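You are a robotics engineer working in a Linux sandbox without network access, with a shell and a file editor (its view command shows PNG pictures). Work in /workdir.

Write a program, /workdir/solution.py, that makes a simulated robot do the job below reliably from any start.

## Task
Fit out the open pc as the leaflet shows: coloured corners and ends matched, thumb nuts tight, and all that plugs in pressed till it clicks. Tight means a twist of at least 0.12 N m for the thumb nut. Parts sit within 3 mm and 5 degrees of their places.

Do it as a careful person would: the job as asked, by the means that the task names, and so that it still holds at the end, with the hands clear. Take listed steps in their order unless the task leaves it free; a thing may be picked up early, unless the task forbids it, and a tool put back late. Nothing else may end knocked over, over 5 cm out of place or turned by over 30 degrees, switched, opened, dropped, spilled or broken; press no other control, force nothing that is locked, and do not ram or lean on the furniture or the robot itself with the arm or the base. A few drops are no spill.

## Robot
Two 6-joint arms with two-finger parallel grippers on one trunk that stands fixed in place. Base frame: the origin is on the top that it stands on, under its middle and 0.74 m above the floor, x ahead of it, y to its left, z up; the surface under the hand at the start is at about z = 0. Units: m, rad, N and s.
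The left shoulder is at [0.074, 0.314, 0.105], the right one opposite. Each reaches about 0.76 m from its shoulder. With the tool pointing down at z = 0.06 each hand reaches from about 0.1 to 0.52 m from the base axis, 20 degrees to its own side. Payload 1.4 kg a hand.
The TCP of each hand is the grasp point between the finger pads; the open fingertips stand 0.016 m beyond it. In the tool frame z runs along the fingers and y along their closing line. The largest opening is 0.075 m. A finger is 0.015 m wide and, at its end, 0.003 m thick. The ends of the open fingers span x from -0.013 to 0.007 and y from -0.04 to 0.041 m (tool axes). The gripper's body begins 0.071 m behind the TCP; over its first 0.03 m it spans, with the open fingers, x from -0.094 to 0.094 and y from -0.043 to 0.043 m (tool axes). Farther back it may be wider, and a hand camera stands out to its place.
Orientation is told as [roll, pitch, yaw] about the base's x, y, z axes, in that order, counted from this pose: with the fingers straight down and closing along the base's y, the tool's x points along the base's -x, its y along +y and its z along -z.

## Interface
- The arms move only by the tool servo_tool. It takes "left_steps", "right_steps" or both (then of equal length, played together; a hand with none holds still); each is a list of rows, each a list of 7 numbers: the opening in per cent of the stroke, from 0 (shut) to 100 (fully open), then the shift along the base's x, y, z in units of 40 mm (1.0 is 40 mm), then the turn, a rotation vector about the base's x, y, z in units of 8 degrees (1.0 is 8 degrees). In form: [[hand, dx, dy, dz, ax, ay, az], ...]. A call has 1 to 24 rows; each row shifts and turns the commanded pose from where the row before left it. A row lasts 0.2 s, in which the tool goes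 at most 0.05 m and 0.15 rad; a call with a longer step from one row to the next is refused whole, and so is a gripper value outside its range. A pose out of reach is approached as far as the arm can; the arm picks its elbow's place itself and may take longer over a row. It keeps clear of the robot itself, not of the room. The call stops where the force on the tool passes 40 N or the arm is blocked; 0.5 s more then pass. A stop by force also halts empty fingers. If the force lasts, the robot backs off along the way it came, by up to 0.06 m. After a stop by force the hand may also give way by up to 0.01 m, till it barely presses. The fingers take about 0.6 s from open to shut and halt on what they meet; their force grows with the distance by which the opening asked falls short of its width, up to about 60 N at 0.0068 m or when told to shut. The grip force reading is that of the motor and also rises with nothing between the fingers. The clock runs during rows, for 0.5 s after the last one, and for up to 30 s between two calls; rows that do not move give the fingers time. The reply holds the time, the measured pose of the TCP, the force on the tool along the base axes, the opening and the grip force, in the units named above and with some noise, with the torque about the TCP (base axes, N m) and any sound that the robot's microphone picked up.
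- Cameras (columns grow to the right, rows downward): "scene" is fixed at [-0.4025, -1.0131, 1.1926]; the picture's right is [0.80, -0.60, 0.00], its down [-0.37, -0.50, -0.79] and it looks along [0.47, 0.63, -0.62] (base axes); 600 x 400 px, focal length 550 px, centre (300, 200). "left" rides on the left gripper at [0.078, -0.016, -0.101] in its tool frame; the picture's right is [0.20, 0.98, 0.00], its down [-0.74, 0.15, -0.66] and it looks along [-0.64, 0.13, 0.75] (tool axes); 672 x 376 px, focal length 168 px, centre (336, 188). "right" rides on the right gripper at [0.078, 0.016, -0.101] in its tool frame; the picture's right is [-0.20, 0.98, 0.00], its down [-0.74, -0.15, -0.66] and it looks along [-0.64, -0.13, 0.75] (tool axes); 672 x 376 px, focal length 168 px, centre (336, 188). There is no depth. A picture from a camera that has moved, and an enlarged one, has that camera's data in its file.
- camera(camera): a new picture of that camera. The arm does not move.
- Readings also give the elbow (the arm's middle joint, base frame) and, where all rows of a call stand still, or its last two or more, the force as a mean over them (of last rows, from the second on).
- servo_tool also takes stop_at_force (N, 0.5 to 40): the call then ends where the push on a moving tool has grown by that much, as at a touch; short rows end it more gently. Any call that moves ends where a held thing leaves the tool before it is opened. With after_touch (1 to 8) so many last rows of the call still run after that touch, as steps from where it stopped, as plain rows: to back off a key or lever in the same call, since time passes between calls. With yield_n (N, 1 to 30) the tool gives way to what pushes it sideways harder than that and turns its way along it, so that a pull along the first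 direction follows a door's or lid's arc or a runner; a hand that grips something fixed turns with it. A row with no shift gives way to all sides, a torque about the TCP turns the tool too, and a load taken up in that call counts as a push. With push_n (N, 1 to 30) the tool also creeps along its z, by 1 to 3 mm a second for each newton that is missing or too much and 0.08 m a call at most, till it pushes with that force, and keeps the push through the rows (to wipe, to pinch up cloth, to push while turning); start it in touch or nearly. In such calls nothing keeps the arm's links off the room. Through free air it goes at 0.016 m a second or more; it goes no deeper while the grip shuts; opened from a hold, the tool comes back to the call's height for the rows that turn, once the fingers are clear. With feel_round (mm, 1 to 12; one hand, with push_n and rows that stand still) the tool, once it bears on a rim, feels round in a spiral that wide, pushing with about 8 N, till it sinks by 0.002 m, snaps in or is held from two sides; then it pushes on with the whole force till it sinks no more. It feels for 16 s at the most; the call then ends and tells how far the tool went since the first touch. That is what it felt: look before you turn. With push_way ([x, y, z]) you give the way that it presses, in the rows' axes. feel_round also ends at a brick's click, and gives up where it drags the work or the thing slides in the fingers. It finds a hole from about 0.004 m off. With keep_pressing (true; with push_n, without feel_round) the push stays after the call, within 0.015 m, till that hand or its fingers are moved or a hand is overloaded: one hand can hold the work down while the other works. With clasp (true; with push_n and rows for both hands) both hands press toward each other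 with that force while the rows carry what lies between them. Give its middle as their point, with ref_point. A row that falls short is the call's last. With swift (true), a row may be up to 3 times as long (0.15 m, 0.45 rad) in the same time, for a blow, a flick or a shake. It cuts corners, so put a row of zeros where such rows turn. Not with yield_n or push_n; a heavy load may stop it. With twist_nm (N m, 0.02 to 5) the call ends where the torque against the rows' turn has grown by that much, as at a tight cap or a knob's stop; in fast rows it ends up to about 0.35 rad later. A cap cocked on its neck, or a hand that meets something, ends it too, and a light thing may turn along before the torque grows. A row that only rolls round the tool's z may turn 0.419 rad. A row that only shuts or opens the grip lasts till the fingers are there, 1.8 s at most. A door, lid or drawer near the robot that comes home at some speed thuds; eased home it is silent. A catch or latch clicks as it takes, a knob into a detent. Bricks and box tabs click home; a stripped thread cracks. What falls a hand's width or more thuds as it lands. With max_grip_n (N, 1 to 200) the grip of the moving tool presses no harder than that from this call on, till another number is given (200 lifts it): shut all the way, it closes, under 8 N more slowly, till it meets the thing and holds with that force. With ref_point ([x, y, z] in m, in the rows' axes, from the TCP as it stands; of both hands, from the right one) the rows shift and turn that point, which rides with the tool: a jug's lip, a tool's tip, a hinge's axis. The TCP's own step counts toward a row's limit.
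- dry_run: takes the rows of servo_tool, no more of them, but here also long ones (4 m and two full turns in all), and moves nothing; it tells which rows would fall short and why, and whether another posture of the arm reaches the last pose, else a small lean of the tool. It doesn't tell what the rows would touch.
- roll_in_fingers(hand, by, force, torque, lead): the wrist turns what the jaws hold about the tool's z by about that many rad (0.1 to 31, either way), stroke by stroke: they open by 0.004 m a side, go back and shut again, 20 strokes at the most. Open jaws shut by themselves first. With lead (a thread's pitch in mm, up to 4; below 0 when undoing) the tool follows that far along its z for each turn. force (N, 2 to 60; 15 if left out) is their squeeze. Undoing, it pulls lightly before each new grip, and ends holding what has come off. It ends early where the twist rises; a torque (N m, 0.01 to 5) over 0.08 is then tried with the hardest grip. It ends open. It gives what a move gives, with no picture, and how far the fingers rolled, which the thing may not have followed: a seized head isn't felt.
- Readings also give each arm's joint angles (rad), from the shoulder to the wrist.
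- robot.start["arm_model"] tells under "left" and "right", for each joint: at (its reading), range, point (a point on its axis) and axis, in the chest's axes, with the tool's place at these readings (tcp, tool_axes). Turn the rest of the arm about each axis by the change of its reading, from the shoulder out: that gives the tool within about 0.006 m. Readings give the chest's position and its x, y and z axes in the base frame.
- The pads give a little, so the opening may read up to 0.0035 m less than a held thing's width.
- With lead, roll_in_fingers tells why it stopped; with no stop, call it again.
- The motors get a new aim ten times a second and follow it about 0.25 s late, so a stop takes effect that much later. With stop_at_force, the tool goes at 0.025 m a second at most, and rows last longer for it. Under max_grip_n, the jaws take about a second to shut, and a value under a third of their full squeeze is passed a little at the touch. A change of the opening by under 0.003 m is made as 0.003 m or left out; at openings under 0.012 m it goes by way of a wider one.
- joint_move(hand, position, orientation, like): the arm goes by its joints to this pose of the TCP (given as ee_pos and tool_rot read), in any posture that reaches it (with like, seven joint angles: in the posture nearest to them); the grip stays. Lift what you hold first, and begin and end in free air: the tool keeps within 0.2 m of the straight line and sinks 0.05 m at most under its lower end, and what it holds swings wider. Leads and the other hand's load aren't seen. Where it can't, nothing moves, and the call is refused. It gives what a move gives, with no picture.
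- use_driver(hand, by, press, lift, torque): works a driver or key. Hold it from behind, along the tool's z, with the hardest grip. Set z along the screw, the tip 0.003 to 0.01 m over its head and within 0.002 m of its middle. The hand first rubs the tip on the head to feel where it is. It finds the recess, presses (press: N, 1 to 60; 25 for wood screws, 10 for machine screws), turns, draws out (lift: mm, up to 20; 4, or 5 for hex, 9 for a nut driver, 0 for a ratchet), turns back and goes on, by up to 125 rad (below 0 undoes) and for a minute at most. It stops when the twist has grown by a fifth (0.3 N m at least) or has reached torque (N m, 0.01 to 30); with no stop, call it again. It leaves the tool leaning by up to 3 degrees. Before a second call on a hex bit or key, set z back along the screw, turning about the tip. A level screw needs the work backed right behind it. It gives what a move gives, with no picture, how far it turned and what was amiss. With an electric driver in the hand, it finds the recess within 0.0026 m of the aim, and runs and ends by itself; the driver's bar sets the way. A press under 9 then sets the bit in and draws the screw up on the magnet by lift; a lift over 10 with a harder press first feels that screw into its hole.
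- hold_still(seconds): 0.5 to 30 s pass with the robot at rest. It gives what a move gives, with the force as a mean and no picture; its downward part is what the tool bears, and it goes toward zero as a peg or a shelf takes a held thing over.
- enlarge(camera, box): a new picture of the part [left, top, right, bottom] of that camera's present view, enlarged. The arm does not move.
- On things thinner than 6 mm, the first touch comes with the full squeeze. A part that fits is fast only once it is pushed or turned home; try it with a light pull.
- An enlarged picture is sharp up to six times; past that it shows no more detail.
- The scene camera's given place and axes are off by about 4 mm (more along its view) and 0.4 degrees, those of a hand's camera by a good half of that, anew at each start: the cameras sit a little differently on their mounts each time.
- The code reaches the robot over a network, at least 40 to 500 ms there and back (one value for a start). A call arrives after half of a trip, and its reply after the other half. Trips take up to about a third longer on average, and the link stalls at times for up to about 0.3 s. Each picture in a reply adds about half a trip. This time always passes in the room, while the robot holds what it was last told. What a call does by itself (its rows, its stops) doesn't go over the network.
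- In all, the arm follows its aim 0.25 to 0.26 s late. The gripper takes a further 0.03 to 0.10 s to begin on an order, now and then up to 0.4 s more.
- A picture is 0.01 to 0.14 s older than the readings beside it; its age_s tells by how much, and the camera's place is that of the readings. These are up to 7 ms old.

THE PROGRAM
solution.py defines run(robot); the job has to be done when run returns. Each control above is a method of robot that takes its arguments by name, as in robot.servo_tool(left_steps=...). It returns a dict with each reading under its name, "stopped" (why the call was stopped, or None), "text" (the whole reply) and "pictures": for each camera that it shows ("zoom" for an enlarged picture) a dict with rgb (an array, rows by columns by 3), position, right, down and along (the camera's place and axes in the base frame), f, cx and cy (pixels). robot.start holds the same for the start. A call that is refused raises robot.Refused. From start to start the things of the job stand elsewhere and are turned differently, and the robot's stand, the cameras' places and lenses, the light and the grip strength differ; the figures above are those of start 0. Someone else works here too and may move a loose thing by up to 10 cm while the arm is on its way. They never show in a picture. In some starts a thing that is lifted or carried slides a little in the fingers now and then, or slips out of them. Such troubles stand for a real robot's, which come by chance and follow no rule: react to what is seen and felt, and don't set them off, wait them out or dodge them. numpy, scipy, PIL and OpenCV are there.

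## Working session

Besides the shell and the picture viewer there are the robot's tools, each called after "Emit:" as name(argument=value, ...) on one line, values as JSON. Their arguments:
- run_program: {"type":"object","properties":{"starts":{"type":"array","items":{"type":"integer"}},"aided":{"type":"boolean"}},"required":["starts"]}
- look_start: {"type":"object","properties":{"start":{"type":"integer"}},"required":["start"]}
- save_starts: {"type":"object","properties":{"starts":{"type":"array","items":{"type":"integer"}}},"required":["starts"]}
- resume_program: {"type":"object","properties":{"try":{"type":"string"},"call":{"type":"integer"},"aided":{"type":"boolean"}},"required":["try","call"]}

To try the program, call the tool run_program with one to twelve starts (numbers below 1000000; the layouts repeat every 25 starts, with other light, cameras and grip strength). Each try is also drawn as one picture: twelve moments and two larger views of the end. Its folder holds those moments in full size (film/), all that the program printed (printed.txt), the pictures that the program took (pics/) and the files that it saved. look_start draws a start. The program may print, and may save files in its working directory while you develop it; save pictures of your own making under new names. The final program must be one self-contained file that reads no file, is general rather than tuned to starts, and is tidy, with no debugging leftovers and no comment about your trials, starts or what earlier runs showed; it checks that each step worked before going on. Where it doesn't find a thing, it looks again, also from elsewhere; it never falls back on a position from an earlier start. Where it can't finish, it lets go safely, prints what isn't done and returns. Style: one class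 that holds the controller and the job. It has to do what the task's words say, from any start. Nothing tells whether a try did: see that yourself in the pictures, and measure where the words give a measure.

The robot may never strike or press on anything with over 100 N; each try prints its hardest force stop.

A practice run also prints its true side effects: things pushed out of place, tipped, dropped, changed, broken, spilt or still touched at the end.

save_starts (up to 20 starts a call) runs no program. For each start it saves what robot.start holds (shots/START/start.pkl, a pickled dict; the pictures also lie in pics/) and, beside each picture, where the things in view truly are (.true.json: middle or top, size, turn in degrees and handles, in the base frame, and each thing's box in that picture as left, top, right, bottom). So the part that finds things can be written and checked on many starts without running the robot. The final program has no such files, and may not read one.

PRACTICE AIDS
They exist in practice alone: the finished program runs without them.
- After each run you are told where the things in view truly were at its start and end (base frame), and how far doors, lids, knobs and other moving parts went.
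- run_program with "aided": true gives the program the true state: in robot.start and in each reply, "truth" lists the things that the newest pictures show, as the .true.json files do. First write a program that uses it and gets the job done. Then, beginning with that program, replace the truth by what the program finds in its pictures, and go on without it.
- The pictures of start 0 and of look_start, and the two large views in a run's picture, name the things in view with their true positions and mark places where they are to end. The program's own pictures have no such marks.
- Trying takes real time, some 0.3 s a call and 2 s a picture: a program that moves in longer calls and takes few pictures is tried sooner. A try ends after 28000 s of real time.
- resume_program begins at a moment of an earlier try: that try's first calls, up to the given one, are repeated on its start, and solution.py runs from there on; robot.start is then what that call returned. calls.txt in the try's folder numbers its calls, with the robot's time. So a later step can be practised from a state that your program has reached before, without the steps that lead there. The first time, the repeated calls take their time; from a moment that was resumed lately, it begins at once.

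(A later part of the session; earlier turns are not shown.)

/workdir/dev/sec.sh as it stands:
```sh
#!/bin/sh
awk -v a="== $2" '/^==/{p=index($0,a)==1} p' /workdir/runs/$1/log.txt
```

```bash
cd /workdir; for s in 20 21 22 23 24 27 30 32 35 36 43 44; do echo "-- $s"; awk '/^==/{p=($2 ~ /^2\./)} p' runs/042_start$s/log.txt | grep -E "touch|stirred|  seen|seated|pressed" | sed 's/thumb nut//; s/  */ /g' | cut -c1-100 | head -${N:-14}; done 2>&1 | head -150
```

```text
-- 20
[309] touch [ 0.2 -0.2 -0. 0.3 0.3 4.2] F [2.9 0.2 5.8] 
[309] seen [ 0.2 -0.2 -0. 0.3 0.3 4.2] height 4.2 peck [0. 0.]
[310] pressed 8 F [ 0.8 -0.9 8.5] silent
[315] seated views 2 found 0.48 [ 0.3 -0.1 0.2 -0. 0.1 4.5]
[391] seated views 2 found 0.43 [-0.1 -0. 0. 0.3 0.2 -0.2]
[446] touch [-0.1 -0.6 -0. 1. 0.4 2.4] F [-0.9 0.5 5.5] 
[446] seen [-0.1 -0.6 -0. 1. 0.4 2.4] height 2.4 peck [0. 0.]
[447] pressed 8 F [0.6 1.6 8.4] silent
[452] seated views 2 found 0.43 [ 0.5 -0.1 -0.4 0. -0. 4.1]
[509] seated views 2 found 0.60 [-0.7 0.2 -0.1 -0.1 -0.5 -0.7]
[570] touch [-0.1 0.2 0.1 -0.4 -0.1 3.7] F [ 0.9 -0.6 7.2] 
[570] seen [-0.1 0.2 0.1 -0.4 -0.1 3.7] height 3.7 peck [0. 0.]
[571] pressed 8 F [ 0.4 -1. 7. ] silent
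[576] seated views 2 found 0.56 [-0.2 -0.1 0. 0. -0.2 4.4]
-- 21
[267] touch [ 0.2 -0.3 0.3 0.8 0.6 3.1] F [-5.9 3.1 8. ] 
[267] seen [ 0.2 -0.3 0.3 0.8 0.6 3.1] height 3.2 peck [0. 0.]
[268] pressed 8 F [2.2 0.6 9.1] silent
[273] seated views 2 found 0.44 [ 0.2 -0.1 0.2 0.2 -0.2 4.8]
[341] seated views 2 found 0.48 [ 0.3 0.1 -0.1 0.1 0.2 -0.5]
[405] touch [-0. 0.3 0.1 -0.2 0. 3.7] F [-0.9 0.4 7.8] 
[405] seen [-0. 0.3 0.1 -0.2 0. 3.7] height 3.7 peck [0. 0.]
[406] pressed 8 F [-1.4 1.6 8.2] silent
[411] seated views 2 found 0.51 [-0.3 -0. 0.3 -0.1 0.1 4.5]
[496] seated views 2 found 0.43 [ 0.1 0. -0. 0.2 -0. -0.7]
[559] touch [-0. 0.2 0. 0. -0.1 4. ] F [-1.2 0.7 7. ] 
[559] seen [-0. 0.2 0. 0. -0.1 4. ] height 4.0 peck [0. 0.]
[560] pressed 8 F [ 0.5 -0.4 7.8] silent
[565] seated views 2 found 0.56 [ 0.1 -0.1 0.2 0.3 -0.2 4.5]
-- 22
[260] touch [-0. -0.3 -0.1 0. -0.5 3.1] F [-6. -2.1 8.5] 
[260] seen [-0. -0.3 -0.1 0. -0.5 3.1] height 3.1 peck [0. 0.]
[261] pressed 8 F [ 0.6 -1.9 8.5] silent
[266] seated views 2 found 0.47 [-0.4 0. -0.2 0.1 -0.1 4.7]
[324] seated views 2 found 0.40 [-0.2 -0.3 -0.1 0.1 0.2 -0.1]
[385] touch [-0.1 0.2 -0.1 -0.3 0.5 3.2] F [-4.5 0.8 8.4] 
[385] seen [-0.1 0.2 -0.1 -0.3 0.5 3.2] height 3.2 peck [0. 0.]
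[386] pressed 8 F [ 0.4 -0.4 9. ] silent
[391] seated views 2 found 0.47 [-0.3 0.2 -0.3 -0.3 0.2 4.5]
[445] seated views 2 found 0.51 [ 0.2 -0.2 -0.2 0.1 -0.3 -0.3]
[487] touch [-0. 0. 0.1 0.1 0.1 -2.7] F [-0.2 -0.9 0.9] 
[487] seen [-0. 0. 0.1 0.1 0.1 -2.7] height -2.7 peck [0. 0.]
[488] pressed 8 F [1. 0.4 3.2] silent
[493] seated views 2 found 0.22 [ -6.8 1.4 0.5 -4.3 -4. -15.7]
-- 23
[337] touch [-0.3 -0. -0. -0.2 0.1 3.8] F [0.6 0.2 4. ] 
[337] seen [-0.3 -0. -0. -0.2 0.1 3.8] height 3.8 peck [0. 0.]
[338] pressed 8 F [1. 0. 5.3] silent
[343] seated views 2 found 0.42 [-0.7 -0.2 0.4 -0.3 0.2 4.7]
[404] seated views 2 found 0.55 [ 0. 0.1 -0. -0. 0.3 -0.2]
[476] touch [ 0. 0. -0. -0.2 0.8 -3.1] F [1. 0.3 0.2] 
[476] seen [ 0. 0. -0. -0.2 0.8 -3.1] height -3.1 peck [0. 0.]
[477] pressed 8 F [3. 1. 5.6] silent
[482] seated views 2 found 0.14 [ 0.3 -7.2 0.1 20.7 10.7 -31.9]
[773] touch [-0.2 -0.3 -0.1 0.8 -1.2 9.5] F [ 0. -0.3 6.1] 
[776] stirred [ 0.4 -0.5 0.1 2.4 4.9 -1. ] F [-0.1 0.5 6.2] 
[776] seen [ 0.4 -0.5 0.1 2.4 4.9 -1. ] height -1.0 peck [0. 0.]
[777] pressed 8 F [0.3 3. 6.7] silent
[782] seated views 2 found 0.43 [ 0.5 0.2 0.2 4.1 6.2 -0.2]
-- 24
[264] touch [-0.1 -0.1 -0.2 0.3 -0.3 4.4] F [-9. -3. 9.1] 
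[264] seen [-0.1 -0.1 -0.2 0.3 -0.3 4.4] height 4.4 peck [0. 0.]
[265] pressed 8 F [ 0.2 -1.4 7.2] silent
[270] seated views 2 found 0.32 [ 0.4 -0.4 -0.1 0.2 -0.4 4.9]
[331] seated views 2 found 0.44 [-0.2 -0.8 0. 0.5 -0.3 -0.2]
[402] touch [-0.2 0.2 0. -0.1 -0.3 3.9] F [-0.3 -0.4 8.4] 
[402] seen [-0.2 0.2 0. -0.1 -0.3 3.9] height 3.9 peck [0. 0.]
[403] pressed 8 F [-0.2 0.4 7.3] silent
[408] seated views 2 found 0.48 [-0.8 0.4 0.2 -0.8 0. 4.4]
[471] seated views 2 found 0.47 [ 0.6 0.2 -0. 0.2 -0.3 -0.8]
[566] touch [-0. -0.4 -0.1 1.7 0.1 10.1] F [1.3 0.9 7.9] 
[580] stirred [ -0.2 0.8 -0.3 -11.3 0. -5. ] F [-3.3 -0.2 1.2] 
[580] seen [ -0.2 0.8 -0.3 -11.3 0. -5. ] height -5.0 peck [0. 0.]
[581] pressed 8 F [-0.8 1.8 4.1] silent
-- 27
[260] touch [-0.3 -0.4 0.2 0.8 -0.8 7.5] F [-0.3 -1.1 5.6] 
[266] stirred [-0.2 -0.2 0.2 6. -0.7 -2.9] F [3.5 2.4 2.5] 
[266] seen [-0.2 -0.2 0.2 6. -0.7 -2.9] height -2.9 peck [0. 0.]
[267] pressed 8 F [1.3 1.4 8.6] silent
[272] seated views 2 found 0.04 [-21.2 7. 0.4 7. -15.6 -0.6]
[499] touch [0.2 0.2 0. 0.1 0.4 3.4] F [ 3.4 -1.4 7.8] 
[499] seen [0.2 0.2 0. 0.1 0.4 3.4] height 3.5 peck [0. 0.]
[500] pressed 8 F [-0.8 -0.7 8.2] silent
[505] seated views 2 found 0.42 [-0.2 0.2 -0.2 -0.1 0.1 4.6]
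[560] seated views 2 found 0.37 [-0. 0.1 -0. -0. -0. 0.1]
[696] touch [-0. -0.1 -0. -0.3 -0.5 -3.8] F [ 0.5 -0.6 1.2] 
[696] seen [-0. -0.1 -0. -0.3 -0.5 -3.8] height -3.8 peck [0. 0.]
[697] pressed 8 F [-0.5 0.4 5.8] silent
[702] seated views 2 found 0.10 [ 0.8 7.6 0.4 11.1 10.6 -28.9]
-- 30
[361] touch [-0.3 -0.6 -0. 1.4 -1.1 6. ] F [-1.4 -0.5 7.7] 
[363] seen [ 0.8 -1.4 0. 2.6 -1.1 8.1] height 8.3 peck [0. 0.]
[383] touch [-0.3 -0.5 -0.4 0.7 -1. 7.8] F [-1.4 -0.5 5.9] 
[386] stirred [-0.1 -0.6 0.4 3.1 0.8 7.7] F [-0.8 0.8 7.3] 
[388] seen [ 0. -0.3 0.6 3.8 1.2 7.8] height 7.9 peck [0. 0.]
[412] touch [-0.3 -0.2 -0. -0.7 -1.5 -1.1] F [-2.3 -0.9 4.4] 
[412] seen [-0.3 -0.2 -0. -0.7 -1.5 -1.1] height -1.0 peck [0. 0.]
[413] pressed 8 F [ 2.5 -3.8 9.2] silent
[418] seated views 2 found 0.42 [ 0.8 -1.2 -0.4 -5.6 -6.1 -1.2]
[469] touch [-0. -0.1 0. -0.7 -0.4 3.5] F [ 0.6 -0.3 7.5] 
[469] seen [-0. -0.1 0. -0.7 -0.4 3.5] height 3.5 peck [0. 0.]
[470] pressed 8 F [-4.1 0.9 7.2] silent
[475] seated views 2 found 0.45 [-0.2 0.3 0.1 -0.1 0.3 4.4]
[535] seated views 2 found 0.39 [-0. 0.1 0. 0.1 0.2 -0.2]
-- 32
[292] touch [ 0.3 0.3 -0.2 -0.4 0.7 3.2] F [0.6 0.2 3.1] 
[292] seen [ 0.3 0.3 -0.2 -0.4 0.7 3.2] height 3.3 peck [0. 0.]
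[293] pressed 8 F [1.4 0.3 7.4] silent
[298] seated views 2 found 0.45 [-0.2 0.1 -0. -0.3 -0. 4.4]
[358] seated views 2 found 0.37 [-0. 0.5 0.1 0.1 0.1 0.1]
[429] touch [ 0. -0. 0. -0.4 0.1 2.9] F [-2.3 0.3 9.2] 
[429] seen [ 0. -0. 0. -0.4 0.1 2.9] height 2.9 peck [0. 0.]
[430] pressed 8 F [0.3 0.3 9. ] silent
[435] seated views 2 found 0.48 [-0.6 -0.1 0.2 -0.1 0.1 4.6]
[488] seated views 2 found 0.49 [ 0.7 -0. 0.1 0. -0.2 -0.1]
[545] touch [-0.1 0.3 0.3 0.2 -0.4 3.7] F [-1. 1.5 5.4] 
[545] seen [-0.1 0.3 0.3 0.2 -0.4 3.7] height 3.7 peck [0. 0.]
[546] pressed 8 F [0.4 0.5 9.1] silent
[551] seated views 2 found 0.49 [-0.1 -0.3 0.5 0. -0.2 4.4]
-- 35
[265] touch [ 0.2 -0.5 0.1 0.6 0.5 8.2] F [2.3 2.2 7.5] 
[267] stirred [-1.4 0. 0.8 -0.4 -1.5 2.3] F [3.2 3. 8.3] 
[267] seen [-1.4 0. 0.8 -0.4 -1.5 2.3] height 2.4 peck [0. 0.]
[268] pressed 8 F [-3.3 0.3 7.5] silent
[273] seated views 2 found 0.33 [ 0.2 0.8 0.3 -0.4 -0.3 4.6]
[330] seated views 2 found 0.31 [-0.2 0. -0.1 -0. 0.1 -0.2]
[389] touch [-0.1 0.2 0.1 -0.7 0.2 3.6] F [-1.8 0.5 3.6] 
[389] seen [-0.1 0.2 0.1 -0.7 0.2 3.6] height 3.6 peck [0. 0.]
[390] pressed 8 F [ 0.1 -2.6 7.7] silent
[395] seated views 2 found 0.48 [-0.4 0. -0.2 -0.2 0.1 4.5]
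[443] seated views 2 found 0.59 [ 0.1 -0.1 -0. 0.1 -0.4 -0.4]
[504] touch [-0.1 0.3 0.1 -0.1 0.1 4. ] F [-1.5 0.1 7.2] 
[504] seen [-0.1 0.3 0.1 -0.1 0.1 4. ] height 4.0 peck [0. 0.]
[505] pressed 8 F [1. 0.4 7.5] silent
-- 36
[248] touch [ 0.1 -0.4 0.3 0.6 1.5 3.8] F [-2.9 -1.8 5.4] 
[248] seen [ 0.1 -0.4 0.3 0.6 1.5 3.8] height 3.8 peck [0. 0.]
[249] pressed 8 F [-1.1 -0.3 7.8] silent
[254] seated views 2 found 0.34 [ 0.1 -0.3 -0.5 0.5 0.2 4.8]
[308] seated views 2 found 0.37 [-0.7 -0.5 0.2 0.3 0. -0.6]
[385] touch [-0.3 -0.1 -0. 0.8 -1.1 3.3] F [ 0.6 -0.3 5.4] 
[385] seen [-0.3 -0.1 -0. 0.8 -1.1 3.3] height 3.4 peck [0. 0.]
[386] pressed 8 F [0.3 0.7 7.3] silent
[391] seated views 2 found 0.10 [ -3.2 -13.8 0.2 -16.5 14.4 -2. ]
[816] touch [-0.1 -0.3 -0.2 -0.1 -0.8 3.5] F [-2.6 0.7 9.9] 
[816] seen [-0.1 -0.3 -0.2 -0.1 -0.8 3.5] height 3.6 peck [0. 0.]
[817] pressed 8 F [-0.3 -1.5 9.9] silent
[822] seated views 2 found 0.40 [ 0.4 -0.4 0.2 0.1 0.4 4.5]
[881] seated views 2 found 0.40 [ 0.2 -0.2 0.2 -0. 0.5 -0.3]
```

```bash
cd /workdir; cat dev/sh.py; python3 dev/sh.py 042_start22 454 465 471 478 493; f() { sh dev/sec.sh 042_start$1 $2 | grep -v "anchored\|   press\|stroke " | cut -c1-${3:-150}; }; f 23 2.1 | head -32;  f 27 2.1 | head -42
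```

```text
import sys,glob,cv2,numpy as np
run=sorted(glob.glob('/workdir/runs/'+sys.argv[1]))[-1]; fs=sorted(glob.glob(run+'/v*.jpg'))
if len(sys.argv)>2:
    sel=[]
    for a in sys.argv[2:]:
        if '-' in a: lo,hi=map(int,a.split('-')); sel+=[f for f in fs if lo<=int(f.split('/v')[-1][:4])<=hi]
        elif a.isdigit(): sel+=[f for f in fs if int(f.split('/v')[-1][:4])==int(a)]
        else: sel+=[f for f in fs if a in f.split('/')[-1]]
    fs=sel
ims=[cv2.imread(f) for f in fs[:12]]; c=1 if len(ims)==1 else 2 if len(ims)<=6 else 3
while len(ims)%c: ims.append(0*ims[0])
im=np.vstack([np.hstack(ims[i:i+c]) for i in range(0,len(ims),c)])
if c==3: im=cv2.resize(im,None,fx=.75,fy=.75,interpolation=cv2.INTER_AREA)
cv2.imwrite('/tmp/b.png',im); print(len(fs))
11
== 2.1 thumb nut
[404] plan thumb nut holds [11, 16] ends [0.4 1.1] cost 2.7 right insert
[404] plan thumb nut holds [0, 4] ends [0.4 1.1] cost 6.4 right hand_over
[404] plan thumb nut holds [19, 4] ends [0.4 1.1] cost 6.3 right hand_over
Trying again: the right arm was held up (right hand out of reach, approached as far as the arm can).
[418] plan thumb nut holds [11, 17] ends [0.5 1.1] cost 3.6 left insert
[418] plan thumb nut holds [0, 3] ends [0.6 1.1] cost 7.4 right hand_over
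[418] plan thumb nut holds [17, 5] ends [0.6 1.1] cost 6.1 right hand_over
Trying again: there is no clear way for the left arm.
[423] plan thumb nut holds [10, 17] ends [0.7 1.2] cost 4.9 right insert
[423] plan thumb nut holds [0, 4] ends [0.5 1.2] cost 6.7 right hand_over
[423] plan thumb nut holds [18, 4] ends [0.5 1.1] cost 5.4 right hand_over
The right arm stays as it is: it found no way there; nothing moved.
Trying again: the right arm was held up (right hand out of reach, approached as far as the arm can).
The right arm stays as it is: it found no way there; nothing moved.
While clearing the hands, the right arm was held up (right hand out of reach, approached as far as the arm can).
[432] plan thumb nut holds [9, 17] ends [0.7 1.1] cost 6.0 left insert
[432] plan thumb nut holds [0, 4] ends [0.6 1.2] cost 7.4 right hand_over
[432] plan thumb nut holds [18, 5] ends [0.6 1.3] cost 6.2 right hand_over
[439] inspect thumb nut found 0.50 look 0.50 [ 0.5  0.1 -1.3 -1.9  4.5 -5.6] at [ 152.3 -150.6    6.6] rivals 0.14
[439] plan thumb nut holds [10, 16] ends [0.8 1.4] cost 5.9 left insert
[439] plan thumb nut holds [0, 5] ends [0.7 1.3] cost 7.0 right hand_over
[439] plan thumb nut holds [18, 4] ends [0.8 1.3] cost 6.6 right hand_over
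[442] inspect thumb nut found 0.60 look 0.50 [-0.2 -0.2 -0.  -1.8 -0.5 -0.5] at [ 153.2 -150.2    7.1] rivals 0.16
[454] load thumb nut views 1 found 0.57 width 15.1 [ 0.1 18.9  0.  -5.5  1.3  9.7]
[454] plan thumb nut holds [1] ends [0.6 1.1] cost 1.3 left insert
[460]    register left found 0.36 [ 0.1  0.3 -0.1] [ 0.4 -0.9  0.4]
[461]    register right found 0.50 [ 0.3 -0.   0.4] [ 0.2  1.4 -0.4]
[461] load thumb nut views 2 found 0.06 width 15.1 [-3.8 -2.4 -2.7  3.3 -1.6 -4.9]
[463]    register left found 0.35 [ 0.1  0.3 -0.1] [ 0.3 -0.8  0.3]
[464]    register right found 0.50 [ 0.3 -0.1  0.4] [ 0.1  1.4 -0.4]
[464] load thumb nut views 2 found 0.07 width 15.1 [-0.6 -1.7  0.   4.9 -1.1 -8.6]
== 2.1 thumb nut
[560] plan thumb nut holds [8, 13] ends [0.4 1. ] cost 3.0 left insert
[560] plan thumb nut holds [3, 0] ends [0.4 1. ] cost 3.0 left insert
[560] plan thumb nut holds [0, 6] ends [0.4 1. ] cost 7.0 right hand_over
[565] inspect thumb nut found 0.16 look 0.24 [ 0.6 -3.2 -1.2  3.7 -0.3  3.2] at [555.8 144.5  22. ] rivals 0.11 1.00
Trying again: the thumb nut is not where it was.
[583] look_for thumb nut 4 [558.1 144.4  25.4] up [-1.   0.   0.1] merit 0.16
[602] look_for thumb nut 6 [558.1 144.4  25.4] up [-1.   0.   0.1] merit 0.16
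[624] look_for thumb nut 6 [559.7 140.8  25.4] up [-1.  -0.   0.1] merit 0.17
[664] look_for thumb nut 12 [559.7 140.8  25.4] up [-1.  -0.   0.1] merit 0.17
[664] plan thumb nut holds [10, 12] ends [0.7 1.3] cost 3.3 left insert
[664] plan thumb nut holds [3, 0] ends [0.7 1.1] cost 3.7 left insert
[664] plan thumb nut holds [0, 4] ends [0.7 1.1] cost 7.1 right hand_over
[670] inspect thumb nut found 0.47 look 0.53 [-0.1  0.4 -0.1 -0.2  0.5 -0.4] at [201.   45.1   5.5] rivals 0.10
[678] load thumb nut views 1 found 0.52 width 15.4 [ 0.1 20.1  0.4 -5.7  1.2  9.6]
[678] plan thumb nut holds [1] ends [0.9 1.1] cost 0.8 left insert
[683]    register left found 0.33 [ 0.3  0.2 -0.1] [ 0.2 -1.3  0.2]
[684]    register right found 0.50 [ 0.1 -0.3  0.3] [-0.5  1.3 -0.4]
[684] load thumb nut views 2 found 0.08 width 15.2 [  0.6   1.3   0.3   6.5  -2.5 -13.8]
[686]    register left found 0.35 [ 0.2  0.2 -0. ] [ 0.6 -1.1  0.2]
[687]    register right found 0.49 [ 0.  -0.1  0.3] [ 2.4  1.1 -1.8]
[687] load thumb nut views 2 found 0.19 width 15.2 [ -2.3 -18.1  -2.1   8.8  -2.3  -8.6]
[696] touch [-0.  -0.1 -0.  -0.3 -0.5 -3.8] F [ 0.5 -0.6  1.2] 
[696]   seen [-0.  -0.1 -0.  -0.3 -0.5 -3.8] height -3.8 peck [0. 0.]
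[697] pressed 8 F [-0.5  0.4  5.8] silent
[701]    register left found 0.32 [ 0.3  0.2 -0. ] [ 0.8 -0.5  0.4]
[702]    register right found 0.47 [0.3 0.2 0.3] [ 1.9  1.5 -1.9]
[702] seated thumb nut views 2 found 0.10 [  0.8   7.6   0.4  11.1  10.6 -28.9]
Trying again: the thumb nut is not to be seen in its seat.
[723] look_for thumb nut 4 [485.7  89.1  41.1] up [-0.9  0.  -0.4] merit 0.14
[744] look_for thumb nut 6 [488.9  87.9  34.9] up [-0.9  0.  -0.4] merit 0.17
[765] look_for thumb nut 6 [483.6  85.3  41.3] up [-0.8  0.  -0.6] merit 0.20
[802] look_for thumb nut 12 [483.6  85.3  41.3] up [-0.8  0.  -0.6] merit 0.20
[802] plan thumb nut holds [1, 0] ends [0.8 1.5] cost 9.6 left hand_over
[807] inspect thumb nut found 0.37 look 0.43 [-0.4  1.5 -0.3 -3.8 -2.  -9.5] at [483.7  91.   49.9] rivals 0.01 1.00
[807] plan thumb nut holds [6, 1] ends [0.8 1.2] cost 6.9 right hand_over
[812] inspect thumb nut found 0.23 look 0.31 [ 1.1 -4.  -0.3 -2.2  1.9  8. ] at [482.8  83.2  46.7] rivals 0.37 0.98
Trying again: the thumb nut is not where it was.
[832] look_for thumb nut 4 [484.7  88.3  46.6] up [-0.9 -0.  -0.5] merit 0.14
[856] look_for thumb nut 6 [487.1  90.3  32.7] up [-0.9  0.  -0.5] merit 0.17
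[879] look_for thumb nut 6 [488.2  90.3  31.8] up [-0.9 -0.  -0.3] merit 0.17
[920] look_for thumb nut 12 [484.7  87.4  48.1] up [-0.8  0.  -0.6] merit 0.18
```

View /tmp/b.png

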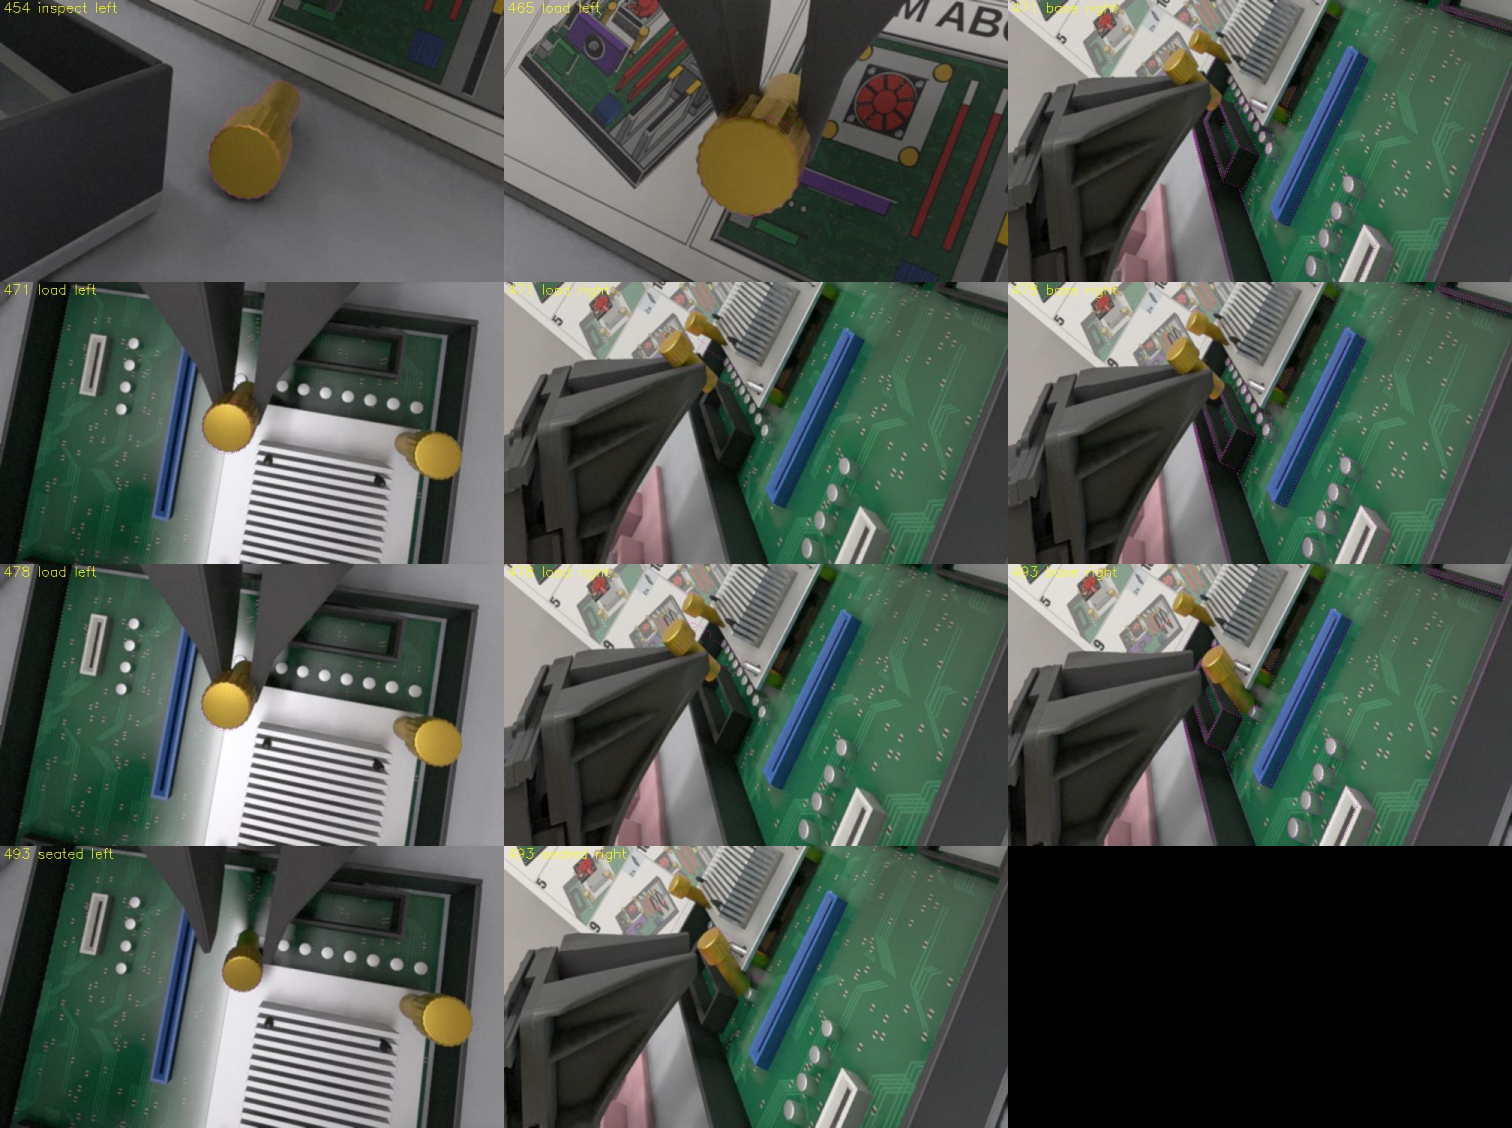

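```bash
cd /workdir; cat > /tmp/s.py <<'E'
import re,glob,numpy as np,collections
for f in sorted(glob.glob('/workdir/runs/042_*/log.txt')):
    L=open(f).read().split('\n'); s=f.split('start')[1][:2]
    for i,l in enumerate(L):
        m=re.match(r'\[(\d+)\] load (.*) views (\d) found ([\d.]+) width ([\d.]+) \[(.*)\]',l)
        if m:
            v=np.array(m[6].split(),float)
            if np.linalg.norm(v[:3])>6 or np.linalg.norm(v[3:])>5 or float(m[4])<0.25: print(s,m[1],m[2][:9],m[3],m[4],m[5],v)
E
python3 /tmp/s.py; cat src/d_vision.py | sed -n 100,237p
```

```text
20 406 thumb nut 1 0.57 15.5 [-1.1 19.1 -0.7 -4.6  0.8  8.6]
20 413 thumb nut 2 0.31 15.5 [  1.2 -19.4   1.4   6.8  -0.3  -6.2]
20 688 thumb nut 2 0.31 15.3 [-5.2 -7.8 -3.7  7.5 -0.3  1.5]
20 692 thumb nut 2 0.43 15.5 [ 2.8 -7.3  3.5  0.3 -0.5 -0.7]
20 1118 memory mo 1 0.59 6.1 [ -2.6 -11.2   2.9   1.7   1.7   2.8]
20 1125 memory mo 2 0.62 6.1 [ 3.4 11.2 -2.6 -0.3 -1.7 -7.3]
20 1310 network c 1 0.27 45.4 [ 3.6 -2.  -6.7  1.2  0.6  1.3]
20 1319 network c 2 0.62 45.2 [ 9.4 -0.9  4.1  0.2 -0.6 -0.1]
20 1391 network c 2 0.22 9.7 [-0.   0.1 -0.3  0.1  0.2  0.1]
21 1331 network c 1 0.23 9.6 [ 0.2 -0.3  0.1 -0.1  0.1 -0.2]
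21 1336 network c 2 0.19 9.6 [-0.1  0.1  0.7 -4.1 -0.1  3.5]
21 1348 network c 2 0.22 9.6 [-0.   0.  -0.4 -2.7 -0.6  2.2]
21 1369 network c 2 0.18 9.6 [-0.2  0.1  0.1  0.2  0.1 -0.1]
22 465 thumb nut 1 0.35 9.7 [-0.3  7.8  0.3  1.9  0.8  8.6]
22 471 thumb nut 2 0.16 9.7 [ 0.7 -3.4  0.6 -0.6  0.3  0.4]
22 478 thumb nut 2 0.15 9.7 [ 0.8 -2.3  0.7 -1.1  0.3  1.7]
22 815 thumb nut 1 0.43 15.2 [-0.4  6.6 -0.5 -5.1 -1.1  6.1]
22 824 thumb nut 2 0.43 15.2 [-0.2 -6.2 -0.2  2.3  0.6 -2.8]
22 989 small hea 1 0.19 28.9 [-0.  -0.7  0.1  0.  -0.   0.1]
22 994 small hea 1 0.17 28.9 [-0.  -0.7  0.1  0.  -0.   0.1]
22 1008 small hea 1 0.13 28.9 [-0.  -0.5  0.   0.1  0.   0. ]
22 1143 memory mo 1 0.56 6.2 [-3.5 -8.6  1.6  0.2  0.1 -0.7]
22 1150 memory mo 2 0.63 6.2 [ 1.1  9.1 -1.  -0.8 -0.4 -0.3]
22 1287 network c 2 0.24 9.7 [ 0.  -0.1 -0.1  0.   0.   0.1]
22 1303 network c 2 0.20 9.7 [-0.2  0.1 -0.1  0.1  0.1 -0.2]
22 1478 disk driv 2 0.57 9.0 [ -0.9 -11.    0.7  -0.4  -0.5  -0.3]
23 454 thumb nut 1 0.57 15.1 [ 0.1 18.9  0.  -5.5  1.3  9.7]
23 461 thumb nut 2 0.06 15.1 [-3.8 -2.4 -2.7  3.3 -1.6 -4.9]
23 464 thumb nut 2 0.07 15.1 [-0.6 -1.7  0.   4.9 -1.1 -8.6]
23 1574 case fan 1 0.48 14.1 [ 1.   8.3 -1.7 -4.   1.4  3.5]
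23 1580 case fan 2 0.51 14.1 [-2.2 -7.8  0.3  1.5 -0.5 -5.5]
23 1599 case fan 2 0.41 14.1 [ 1.2  0.2  0.  -7.9  1.8  3.2]
23 1873 network c 2 0.22 9.7 [-0.1  0.  -0.2  0.   0.1 -0.1]
23 2207 disk driv 2 0.55 8.8 [ 0.3 -9.4  0.7  1.3 -0.5 -2.3]
24 350 thumb nut 1 0.36 10.1 [-0.7  4.5 -2.2 -5.4 -0.4  2.2]
24 357 thumb nut 2 0.28 10.1 [ 0.1  5.9  0.9  2.6  0.6 -4.7]
24 863 thumb nut 1 0.72 15.5 [-2.4  7.   2.1 -2.9  0.3  4.5]
24 1119 case fan 1 0.58 14.0 [ 0.6  2.2 -0.8 -0.   0.7  7.9]
24 1275 memory mo 1 0.24 5.9 [ 2.1 -9.9  0.7  6.  -0.1  1.7]
24 1281 memory mo 2 0.44 5.9 [-2.7 10.5 -1.7 -9.2  0.7 -2.9]
24 1555 network c 2 0.19 9.7 [-0.   0.1 -0.1  0.1  0.  -0.1]
24 1772 graphics  2 0.38 53.6 [ 2.   1.4  1.3 -2.9  0.8  4.7]
24 1781 graphics  2 0.51 53.6 [-1.7 -0.7 -1.2  3.2 -0.8 -4.9]
24 1875 disk driv 2 0.72 8.8 [-1.6  0.4 -3.7  0.2  0.8  7.5]
24 1884 disk driv 2 0.61 8.8 [ 1.1  0.2  1.4  3.1  0.8 -8.3]
27 232 thumb nut 1 0.59 15.2 [-0.  13.3  0.  -4.   0.9  5.9]
27 239 thumb nut 2 0.44 15.2 [ 4.8 -8.7  2.6  4.2 -0.5 -5.4]
27 678 thumb nut 1 0.52 15.4 [ 0.1 20.1  0.4 -5.7  1.2  9.6]
27 684 thumb nut 2 0.08 15.2 [  0.6   1.3   0.3   6.5  -2.5 -13.8]
27 687 thumb nut 2 0.19 15.2 [ -2.3 -18.1  -2.1   8.8  -2.3  -8.6]
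30 316 thumb nut 1 0.65 15.4 [-0.2 11.4  0.2 -2.9  0.8  7.2]
30 336 thumb nut 2 0.46 15.4 [ 1.9 -7.5  0.8  3.9 -0.3 -5.2]
30 550 thumb nut 1 0.50 15.2 [ 0.  19.2 -0.1 -5.1  1.1  8. ]
30 558 thumb nut 2 0.46 15.2 [ 3.7 -6.8  2.   4.1 -0.5 -5.3]
30 2124 network c 2 0.24 9.6 [ 0.2 -0.1 -0.2  0.   0.  -0.1]
30 2140 network c 2 0.21 9.6 [ 0.   0.  -0.2  0.   0.  -0. ]
32 398 thumb nut 1 0.46 15.5 [ 0.   2.3 -0.3 -2.7  0.7  5.3]
32 1174 network c 2 0.21 9.7 [ 0.1  0.1  0.1  0.1 -0.  -0.4]
35 239 thumb nut 1 0.48 15.2 [ 1.  13.2  0.7 -2.8  0.6  5. ]
35 246 thumb nut 2 0.22 15.2 [-4.2 -1.9 -2.6  0.8 -0.8 -1.8]
35 250 thumb nut 2 0.26 15.2 [ -0.2 -10.3   1.1   1.6  -0.8  -1.5]
35 1072 memory mo 1 0.56 6.1 [ -2.1 -14.    2.3   1.    0.7   3. ]
35 1081 memory mo 2 0.52 6.1 [ 6.1 12.6 -1.  -1.  -5.3 -4. ]
35 1255 network c 2 0.23 9.6 [ 0.1 -0.  -0.2  0.2  0.  -0.2]
35 1271 network c 2 0.23 9.6 [ 0. -0. -0. -0. -0.  0.]
35 1486 power sup 1 0.62 49.8 [-0.9 -0.1 -2.  -2.2  0.9 -5.7]
35 1585 power sup 2 0.66 49.8 [ 0.1 -2.2 -0.   1.9  0.1  4.9]
36 352 thumb nut 1 0.46 17.6 [-1.4  8.9 -1.2 -2.2  4.1  8.3]
36 358 thumb nut 2 0.33 15.2 [-1.8 -5.1 -0.6  4.6 -3.4 -6.3]
36 704 thumb nut 1 0.56 15.2 [ 0.6 -2.   0.2 -4.2  0.6  3. ]
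36 1614 memory mo 1 0.53 6.0 [ 1.2 -3.8  0.1  2.   1.1  9.8]
36 1621 memory mo 2 0.69 6.0 [ -0.5   2.7  -1.   -1.2  -0.5 -12.4]
36 2070 network c 1 0.29 45.2 [ 1.1 -1.4  0.5 -4.3  2.   6.1]
36 2120 network c 2 0.22 9.6 [ 0.1 -0.1  0.   0.  -0.  -0.1]
43 503 thumb nut 1 0.26 15.3 [ 0.9 -6.1  1.5  0.6 -0.5  5.1]
43 511 thumb nut 2 0.48 15.3 [-0.9  7.1 -2.4  3.   0.2 -5.5]
43 536 thumb nut 1 0.35 9.6 [ 3.6  5.3  3.5  0.1 -0.2  1.1]
43 1369 small hea 1 0.12 29.1 [ 0.  -0.3 -0.   0.1 -0.  -0.2]
43 1372 small hea 1 0.12 29.1 [ 0.  -0.2 -0.   0.2 -0.  -0.2]
43 1387 small hea 1 0.11 29.1 [ 0.  -0.2 -0.   0.1 -0.  -0.1]
43 1400 small hea 1 0.12 29.1 [ 0.  -0.6 -0.   0.1 -0.  -0.4]
43 1416 small hea 1 0.11 29.1 [-0.  -0.4  0.   0.1 -0.  -0.2]
43 1429 small hea 1 0.12 29.1 [ 0.  -0.4 -0.1  0.1 -0.  -0.3]
43 1442 small hea 1 0.11 29.1 [ 0.  -0.5 -0.   0.1 -0.  -0.3]
43 1454 small hea 1 0.14 29.1 [ 0.  -0.7 -0.   0.1 -0.  -0.4]
43 1467 small hea 1 0.11 29.1 [ 0.  -0.5 -0.1  0.1 -0.  -0.3]
43 1480 small hea 1 0.16 29.1 [ 0.  -0.4 -0.   0.1  0.  -0.3]
43 1491 small hea 1 0.11 29.1 [ 0.  -0.5 -0.   0.1 -0.  -0.4]
43 1505 small hea 1 0.11 29.1 [ 0.  -0.7 -0.   0.1 -0.  -0.3]
43 1517 small hea 1 0.11 29.1 [ 0.  -0.6 -0.   0.1 -0.  -0.4]
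43 1532 small hea 1 0.10 29.1 [ 0.  -0.5 -0.  -0.1 -0.  -0.3]
43 1545 small hea 1 0.11 29.1 [ 0.  -0.6 -0.   0.  -0.  -0.4]
43 1559 small hea 1 0.12 29.1 [-0.  -1.1 -0.   0.  -0.  -0.6]
43 1568 small hea 1 0.12 29.1 [ 0.  -1.  -0.1  0.1 -0.  -0.6]
43 1582 small hea 1 0.12 29.1 [ 0.  -0.7 -0.1 -0.  -0.  -0.6]
43 1591 small hea 1 0.15 29.1 [ 0.  -0.5 -0.1  0.  -0.  -0.6]
43 1602 small hea 1 0.11 29.1 [ 0.  -0.7 -0.  -0.2 -0.  -0.5]
43 1615 small hea 1 0.13 29.1 [ 0.  -0.4 -0.1 -0.1  0.  -0.6]
43 1628 small hea 1 0.11 29.1 [ 0.  -0.4 -0.  -0.2  0.  -0.5]
43 1642 small hea 1 0.11 29.1 [-0.  -0.2 -0.  -0.2 -0.  -0.7]
43 1653 small hea 1 0.11 29.1 [ 0.1 -0.2 -0.1 -0.1 -0.  -0.7]
43 1666 small hea 1 0.11 29.1 [ 0.  -0.2 -0.1 -0.2  0.  -0.7]
43 1678 small hea 2 0.19 29.1 [ 0.1  0.2  0.1  0.1 -0.1 -0.9]
43 1682 small hea 2 0.16 29.1 [ 0.1  0.   0.1  0.  -0.1 -0.9]
43 1698 small hea 2 0.33 29.1 [  0.3  39.5  -0.  -13.8  -0.6   3.5]
43 1706 small hea 1 0.52 29.1 [-0.3  3.4 -0.1  4.3  0.5 -4.5]
43 1844 memory mo 1 0.55 6.0 [ -1.2 -12.8   2.3   4.    1.    2.8]
43 1851 memory mo 2 0.62 6.0 [ 0.7 11.1 -2.7 -4.3 -0.2 -3.7]
43 1947 memory mo 1 0.46 6.0 [1.  0.6 0.1 5.4 0.4 0.6]
43 2006 network c 2 0.16 9.6 [-2.9  7.1 -0.7 -3.3 -0.8 -7.4]
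43 2009 network c 2 0.14 9.6 [ 0.6 -2.1 -3.7 -3.9 -1.3 -6.7]
43 2021 network c 2 0.10 9.6 [ 0.1 -0.3 -0.2 -1.2 -0.4 -2. ]
43 2035 network c 2 0.15 9.6 [ 0.2  1.6 -0.6 -0.4 -0.  -1.2]
43 2051 network c 2 0.14 9.6 [ -3.7   4.6  -0.7   3.4  -3.3 -19.4]
43 2067 network c 2 0.13 9.6 [-0.2  0.1 -0.3 -0.5 -0.3 -2.9]
43 2077 network c 2 0.16 9.6 [ -1.5  -1.7   1.1   5.6  -3.2 -21.8]
43 2092 network c 2 0.15 9.6 [ -3.   -8.8   0.3   2.7  -1.5 -15.9]
43 2111 network c 2 0.14 9.6 [ -4.   -8.7  -0.9   8.2  -3.3 -25.8]
43 2126 network c 2 0.15 9.6 [-0.2  0.3 -1.5 -1.   0.7 -1.3]
43 2144 network c 2 0.13 9.6 [ -1.5   1.   -1.3   3.5  -3.5 -18.7]
43 2158 network c 2 0.16 9.6 [-0.1  1.7 -1.5 -1.   0.7  0.3]
43 2174 network c 2 0.11 9.6 [-0.  -0.5 -0.3 -0.9 -0.3 -2.2]
43 2188 network c 2 0.13 9.6 [-0.1  2.  -0.3 -0.5 -0.2 -0.2]
43 2202 network c 2 0.13 9.6 [ -3.6   8.7  -0.9   2.   -3.2 -17.3]
43 2218 network c 2 0.14 9.6 [ -2.6  -2.6  -1.4   7.1  -2.6 -18.3]
43 2235 network c 2 0.12 9.6 [ -3.8  -4.9  -0.    6.2  -3.1 -18.6]
43 2249 network c 2 0.15 9.6 [-0.2 -1.1 -1.  -1.1  0.4 -2.3]
43 2260 network c 2 0.13 9.6 [ -2.5  -9.3  -0.3   5.   -1.8 -20.6]
43 2276 network c 2 0.14 9.6 [-1.6  1.5  0.4 -9.9 -1.1 -9.2]
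43 2298 network c 2 0.12 9.6 [-0.   1.  -0.6 -0.6  0.1 -0.7]
43 2313 network c 2 0.24 9.6 [ -0.2   6.1   2.4   4.2  -3.6 -13.2]
43 2325 network c 2 0.24 9.6 [ 0.2 -0.1 -0.  -0.1  0.   0.1]
43 2336 network c 2 0.20 9.6 [-0.1  0.6 -0.2 -0.3  0.1 -0.1]
44 267 thumb nut 1 0.42 15.3 [ 0.7  3.   0.  -6.2 -0.2  2.6]
44 394 thumb nut 1 0.40 15.5 [-0.3  3.2 -0.2 -5.  -0.4  3.3]
44 736 thumb nut 1 0.51 15.3 [-0.1  9.8 -0.2 -4.7  0.3  6.2]
44 742 thumb nut 2 0.53 15.3 [ 4.1 -2.2  2.8  3.2 -0.5 -4.8]


def find_edges(view, marks, reach, most=4):
    """For each outline point the likeliest picture edges across it: their offsets and merits."""
    steps = np.arange(-reach - 4, reach + 5)
    line = marks.pixels[:, None] + steps[:, None] * marks.across[:, None]
    profile = sum(sample(view.rgb, line + k * marks.along[:, None]) for k in (-2.0, 0.0, 2.0)) / 3
    slope = np.linalg.norm(profile[:, 5:-3] - profile[:, 3:-5], axis=2)
    before = tones((profile[:, 1:-7] + profile[:, 2:-6]) / 2, view.white)
    after = tones((profile[:, 6:-2] + profile[:, 7:-1]) / 2, view.white)
    change = after - before
    contrast = np.minimum(np.linalg.norm(change, axis=2), 2.5 * slope / (profile[:, 4:-4].mean(2) + 12))
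    first, second = marks.paints[:, :1], marks.paints[:, 1:]
    merit = contrast ** 2 / (contrast ** 2 + 0.15 ** 2) * likeness(before, first) * likeness(after, second)
    expected = PAINT_TABLE[second, :3] - PAINT_TABLE[first, :3]
    expected[..., 0] *= np.abs(expected[..., 0]) > 0.7
    size = np.linalg.norm(expected, axis=2)
    agree = (change * expected).sum(2) / (size + 1e-6) / (np.linalg.norm(change, axis=2) + 1e-6)
    known = (first > 0) & (second > 0) & (size > 0.3)
    merit *= np.where(known, np.clip(0.25 + 1.5 * agree, 0.03, 1), 1)
    peak = np.zeros(slope.shape, bool)
    peak[:, 1:-1] = (slope[:, 1:-1] >= slope[:, :-2]) & (slope[:, 1:-1] > slope[:, 2:])
    merit *= peak & (line[:, 4:-4] > 2).all(2) & (line[:, 4:-4] < view.size - 2).all(2)
    best = np.clip(np.argsort(-merit, 1)[:, :most], 1, slope.shape[1] - 2)
    left, mid, right = (np.take_along_axis(slope, best + k, 1) for k in (-1, 0, 1))
    offset = best - reach + np.clip(0.5 * (left - right) / np.minimum(left - 2 * mid + right, -1e-6), -0.5, 0.5)
    return offset, np.take_along_axis(merit, best, 1)


def edge_motion(view, frame, marks):
    """Pixels that each outline point moves across its edge per step of the shape in its own axes."""
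    points = apply(frame, marks.local)
    depth = points[:, 2:]
    pull = np.c_[marks.across, -(marks.across * points[:, :2]).sum(1, keepdims=True) / depth] * view.f / depth
    pull = pull @ frame[:3, :3]
    return np.c_[np.cross(marks.local, pull), pull]


def fit(views, shape, guess, spread, others=(), rounds=3, most=400):
    """Lays a shape's edges on those of the views.

    guess is its pose and spread the covariance of a step from there; others are shapes with poses
    that may hide it or lie behind it. Gives the pose, what the views tell of it, and the share of
    its edges that were found."""
    prior = np.linalg.inv(spread)
    frame, unsure = guess, spread
    out = Record(pose=guess, information=np.zeros((6, 6)), found=0.0, count=0)
    for turn in range(rounds):
        rows, offsets, merits = [], [], []
        for view in views:
            to_camera = inverse(view.pose)
            scene = [(s, to_camera @ f) for s, f in [(shape, frame), *view.own, *others]]
            marks = outline(view, scene, most)
            if len(marks.edge) < 6:
                continue
            motion = edge_motion(view, scene[0][1], marks)
            sway = np.sqrt(np.einsum("ni,ij,nj->n", motion, unsure, motion))
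            reach = int(np.clip(2.5 * np.percentile(sway, 80) + 3, 6, 70))
            offset, merit = find_edges(view, marks, reach, 6)
            rows.append(motion)
            offsets.append(offset)
            merits.append(merit)
        if not rows:
            return out
        motion, offset, merit = np.concatenate(rows), np.concatenate(offsets), np.concatenate(merits)
        step, information, found = settle(motion, offset, merit, prior, gap(guess, frame), unsure, turn == 0)
        frame = nudged(frame, step)
        out = Record(pose=frame, information=information, found=found, count=len(motion))
        if turn > 0 and np.abs(motion @ step).max() < 1.0:
            break
        moved = np.outer(step, step) * 0.1
        unsure = np.linalg.inv(prior + information / 25) + moved
    return out


def settle(motion, offset, merit, prior, drift, unsure, search):
    """The step that brings most outline points onto good edges, tried from several beginnings."""
    sway = math.sqrt(np.einsum("ni,ij,nj->", motion, unsure, motion) / len(motion))
    steps = np.zeros((1, 6))
    if search and sway > 1.5:
        root = np.linalg.cholesky(unsure)
        _, modes = np.linalg.eigh(root.T @ motion.T @ motion @ root)
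        grid = np.linspace(-2.6, 2.6, int(np.clip(2.2 * sway, 7, 27)) // 2 * 2 + 1)
        trial = np.array(list(itertools.product(grid, grid))) @ (root @ modes[:, -2:]).T
        some = slice(None, None, max(1, len(motion) // 150))
        miss = offset[some] - (trial @ motion[some].T)[..., None]
        score = (merit[some] / (1 + (miss / max(2.0, 0.25 * sway)) ** 2)).max(2).mean(1)
        score = score.reshape(len(grid), -1).astype(np.float32)
        tops = np.nonzero((score >= cv2.dilate(score, np.ones((3, 3)))).ravel())[0]
        steps = np.r_[steps, trial[tops[np.argsort(-score.ravel()[tops])[:4]]]]
    share = min(1.0, 40 / len(motion))
    width = max(0.4 * sway, 2.0)
    for _ in range(16):
        miss = offset - (steps @ motion.T)[..., None]
        pull = merit * np.exp(-0.5 * (miss / width) ** 2)
        total = pull.sum(2) + 0.12
        weight = pull.sum(2) / total * share / width ** 2
        target = (pull * miss).sum(2) / total * share / width ** 2
        information = (motion.T * weight[:, None]) @ motion
        slope = target @ motion - (steps + drift) @ prior
        steps = steps + np.linalg.solve(information + prior, slope[..., None])[..., 0]
        width = max(0.75 * width, 1.0)
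    miss = offset - (steps @ motion.T)[..., None]
    found = (merit * np.exp(-0.5 * (miss / 1.5) ** 2)).max(2).mean(1)
    best = np.argmax(found - 0.004 * np.einsum("si,ij,sj->s", steps + drift, prior, steps + drift))
    return steps[best], information[best], float(found[best])



def root(information, floor):
    """Weights for a step, from what is known of it and the least doubt that remains."""
    return np.linalg.cholesky(np.linalg.inv(np.linalg.inv(information + np.eye(6)) + floor)).T


def on_level(view, pixels, height):
    """Where the rays of these pixels reach this height."""
    direction = rays(view, pixels) @ view.pose[:3, :3].T
    return view.pose[:3, 3] + direction * (height - view.pose[2, 3]) / np.minimum(direction[:, 2:], -1e-3)


def shown(view, points):
    """The share of these points that lie in the view."""
    pixels = project(view, apply(inverse(view.pose), points))
    return ((pixels > 0) & (pixels < view.size)).all(-1).mean(-1)


def table_colour(views):
    """The colour in which a camera shows the grey table, from the pixels that look at its near part."""
    colours = []
    for view in views:
        ends = on_level(view, pixel_grid(view.size, 6).reshape(-1, 2), 0)
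        colours.append(view.rgb[3::6, 3::6].reshape(-1, 3)[(np.abs(ends[:, :2] - [0.24, 0]) < [0.22, 0.6]).all(1)])
    colours = np.concatenate(colours).astype(np.float32)
    white = np.full(3, 140.0)
    for brightness, colour in ((0.8, 0.25), (0.6, 0.15), (0.5, 0.08), (0.4, 0.05)):
        tone = tones(colours, white)
        white = np.median(colours[(np.abs(tone[:, 0]) < brightness) & (length(tone[:, 1:]) < colour)], 0)
    return white
```

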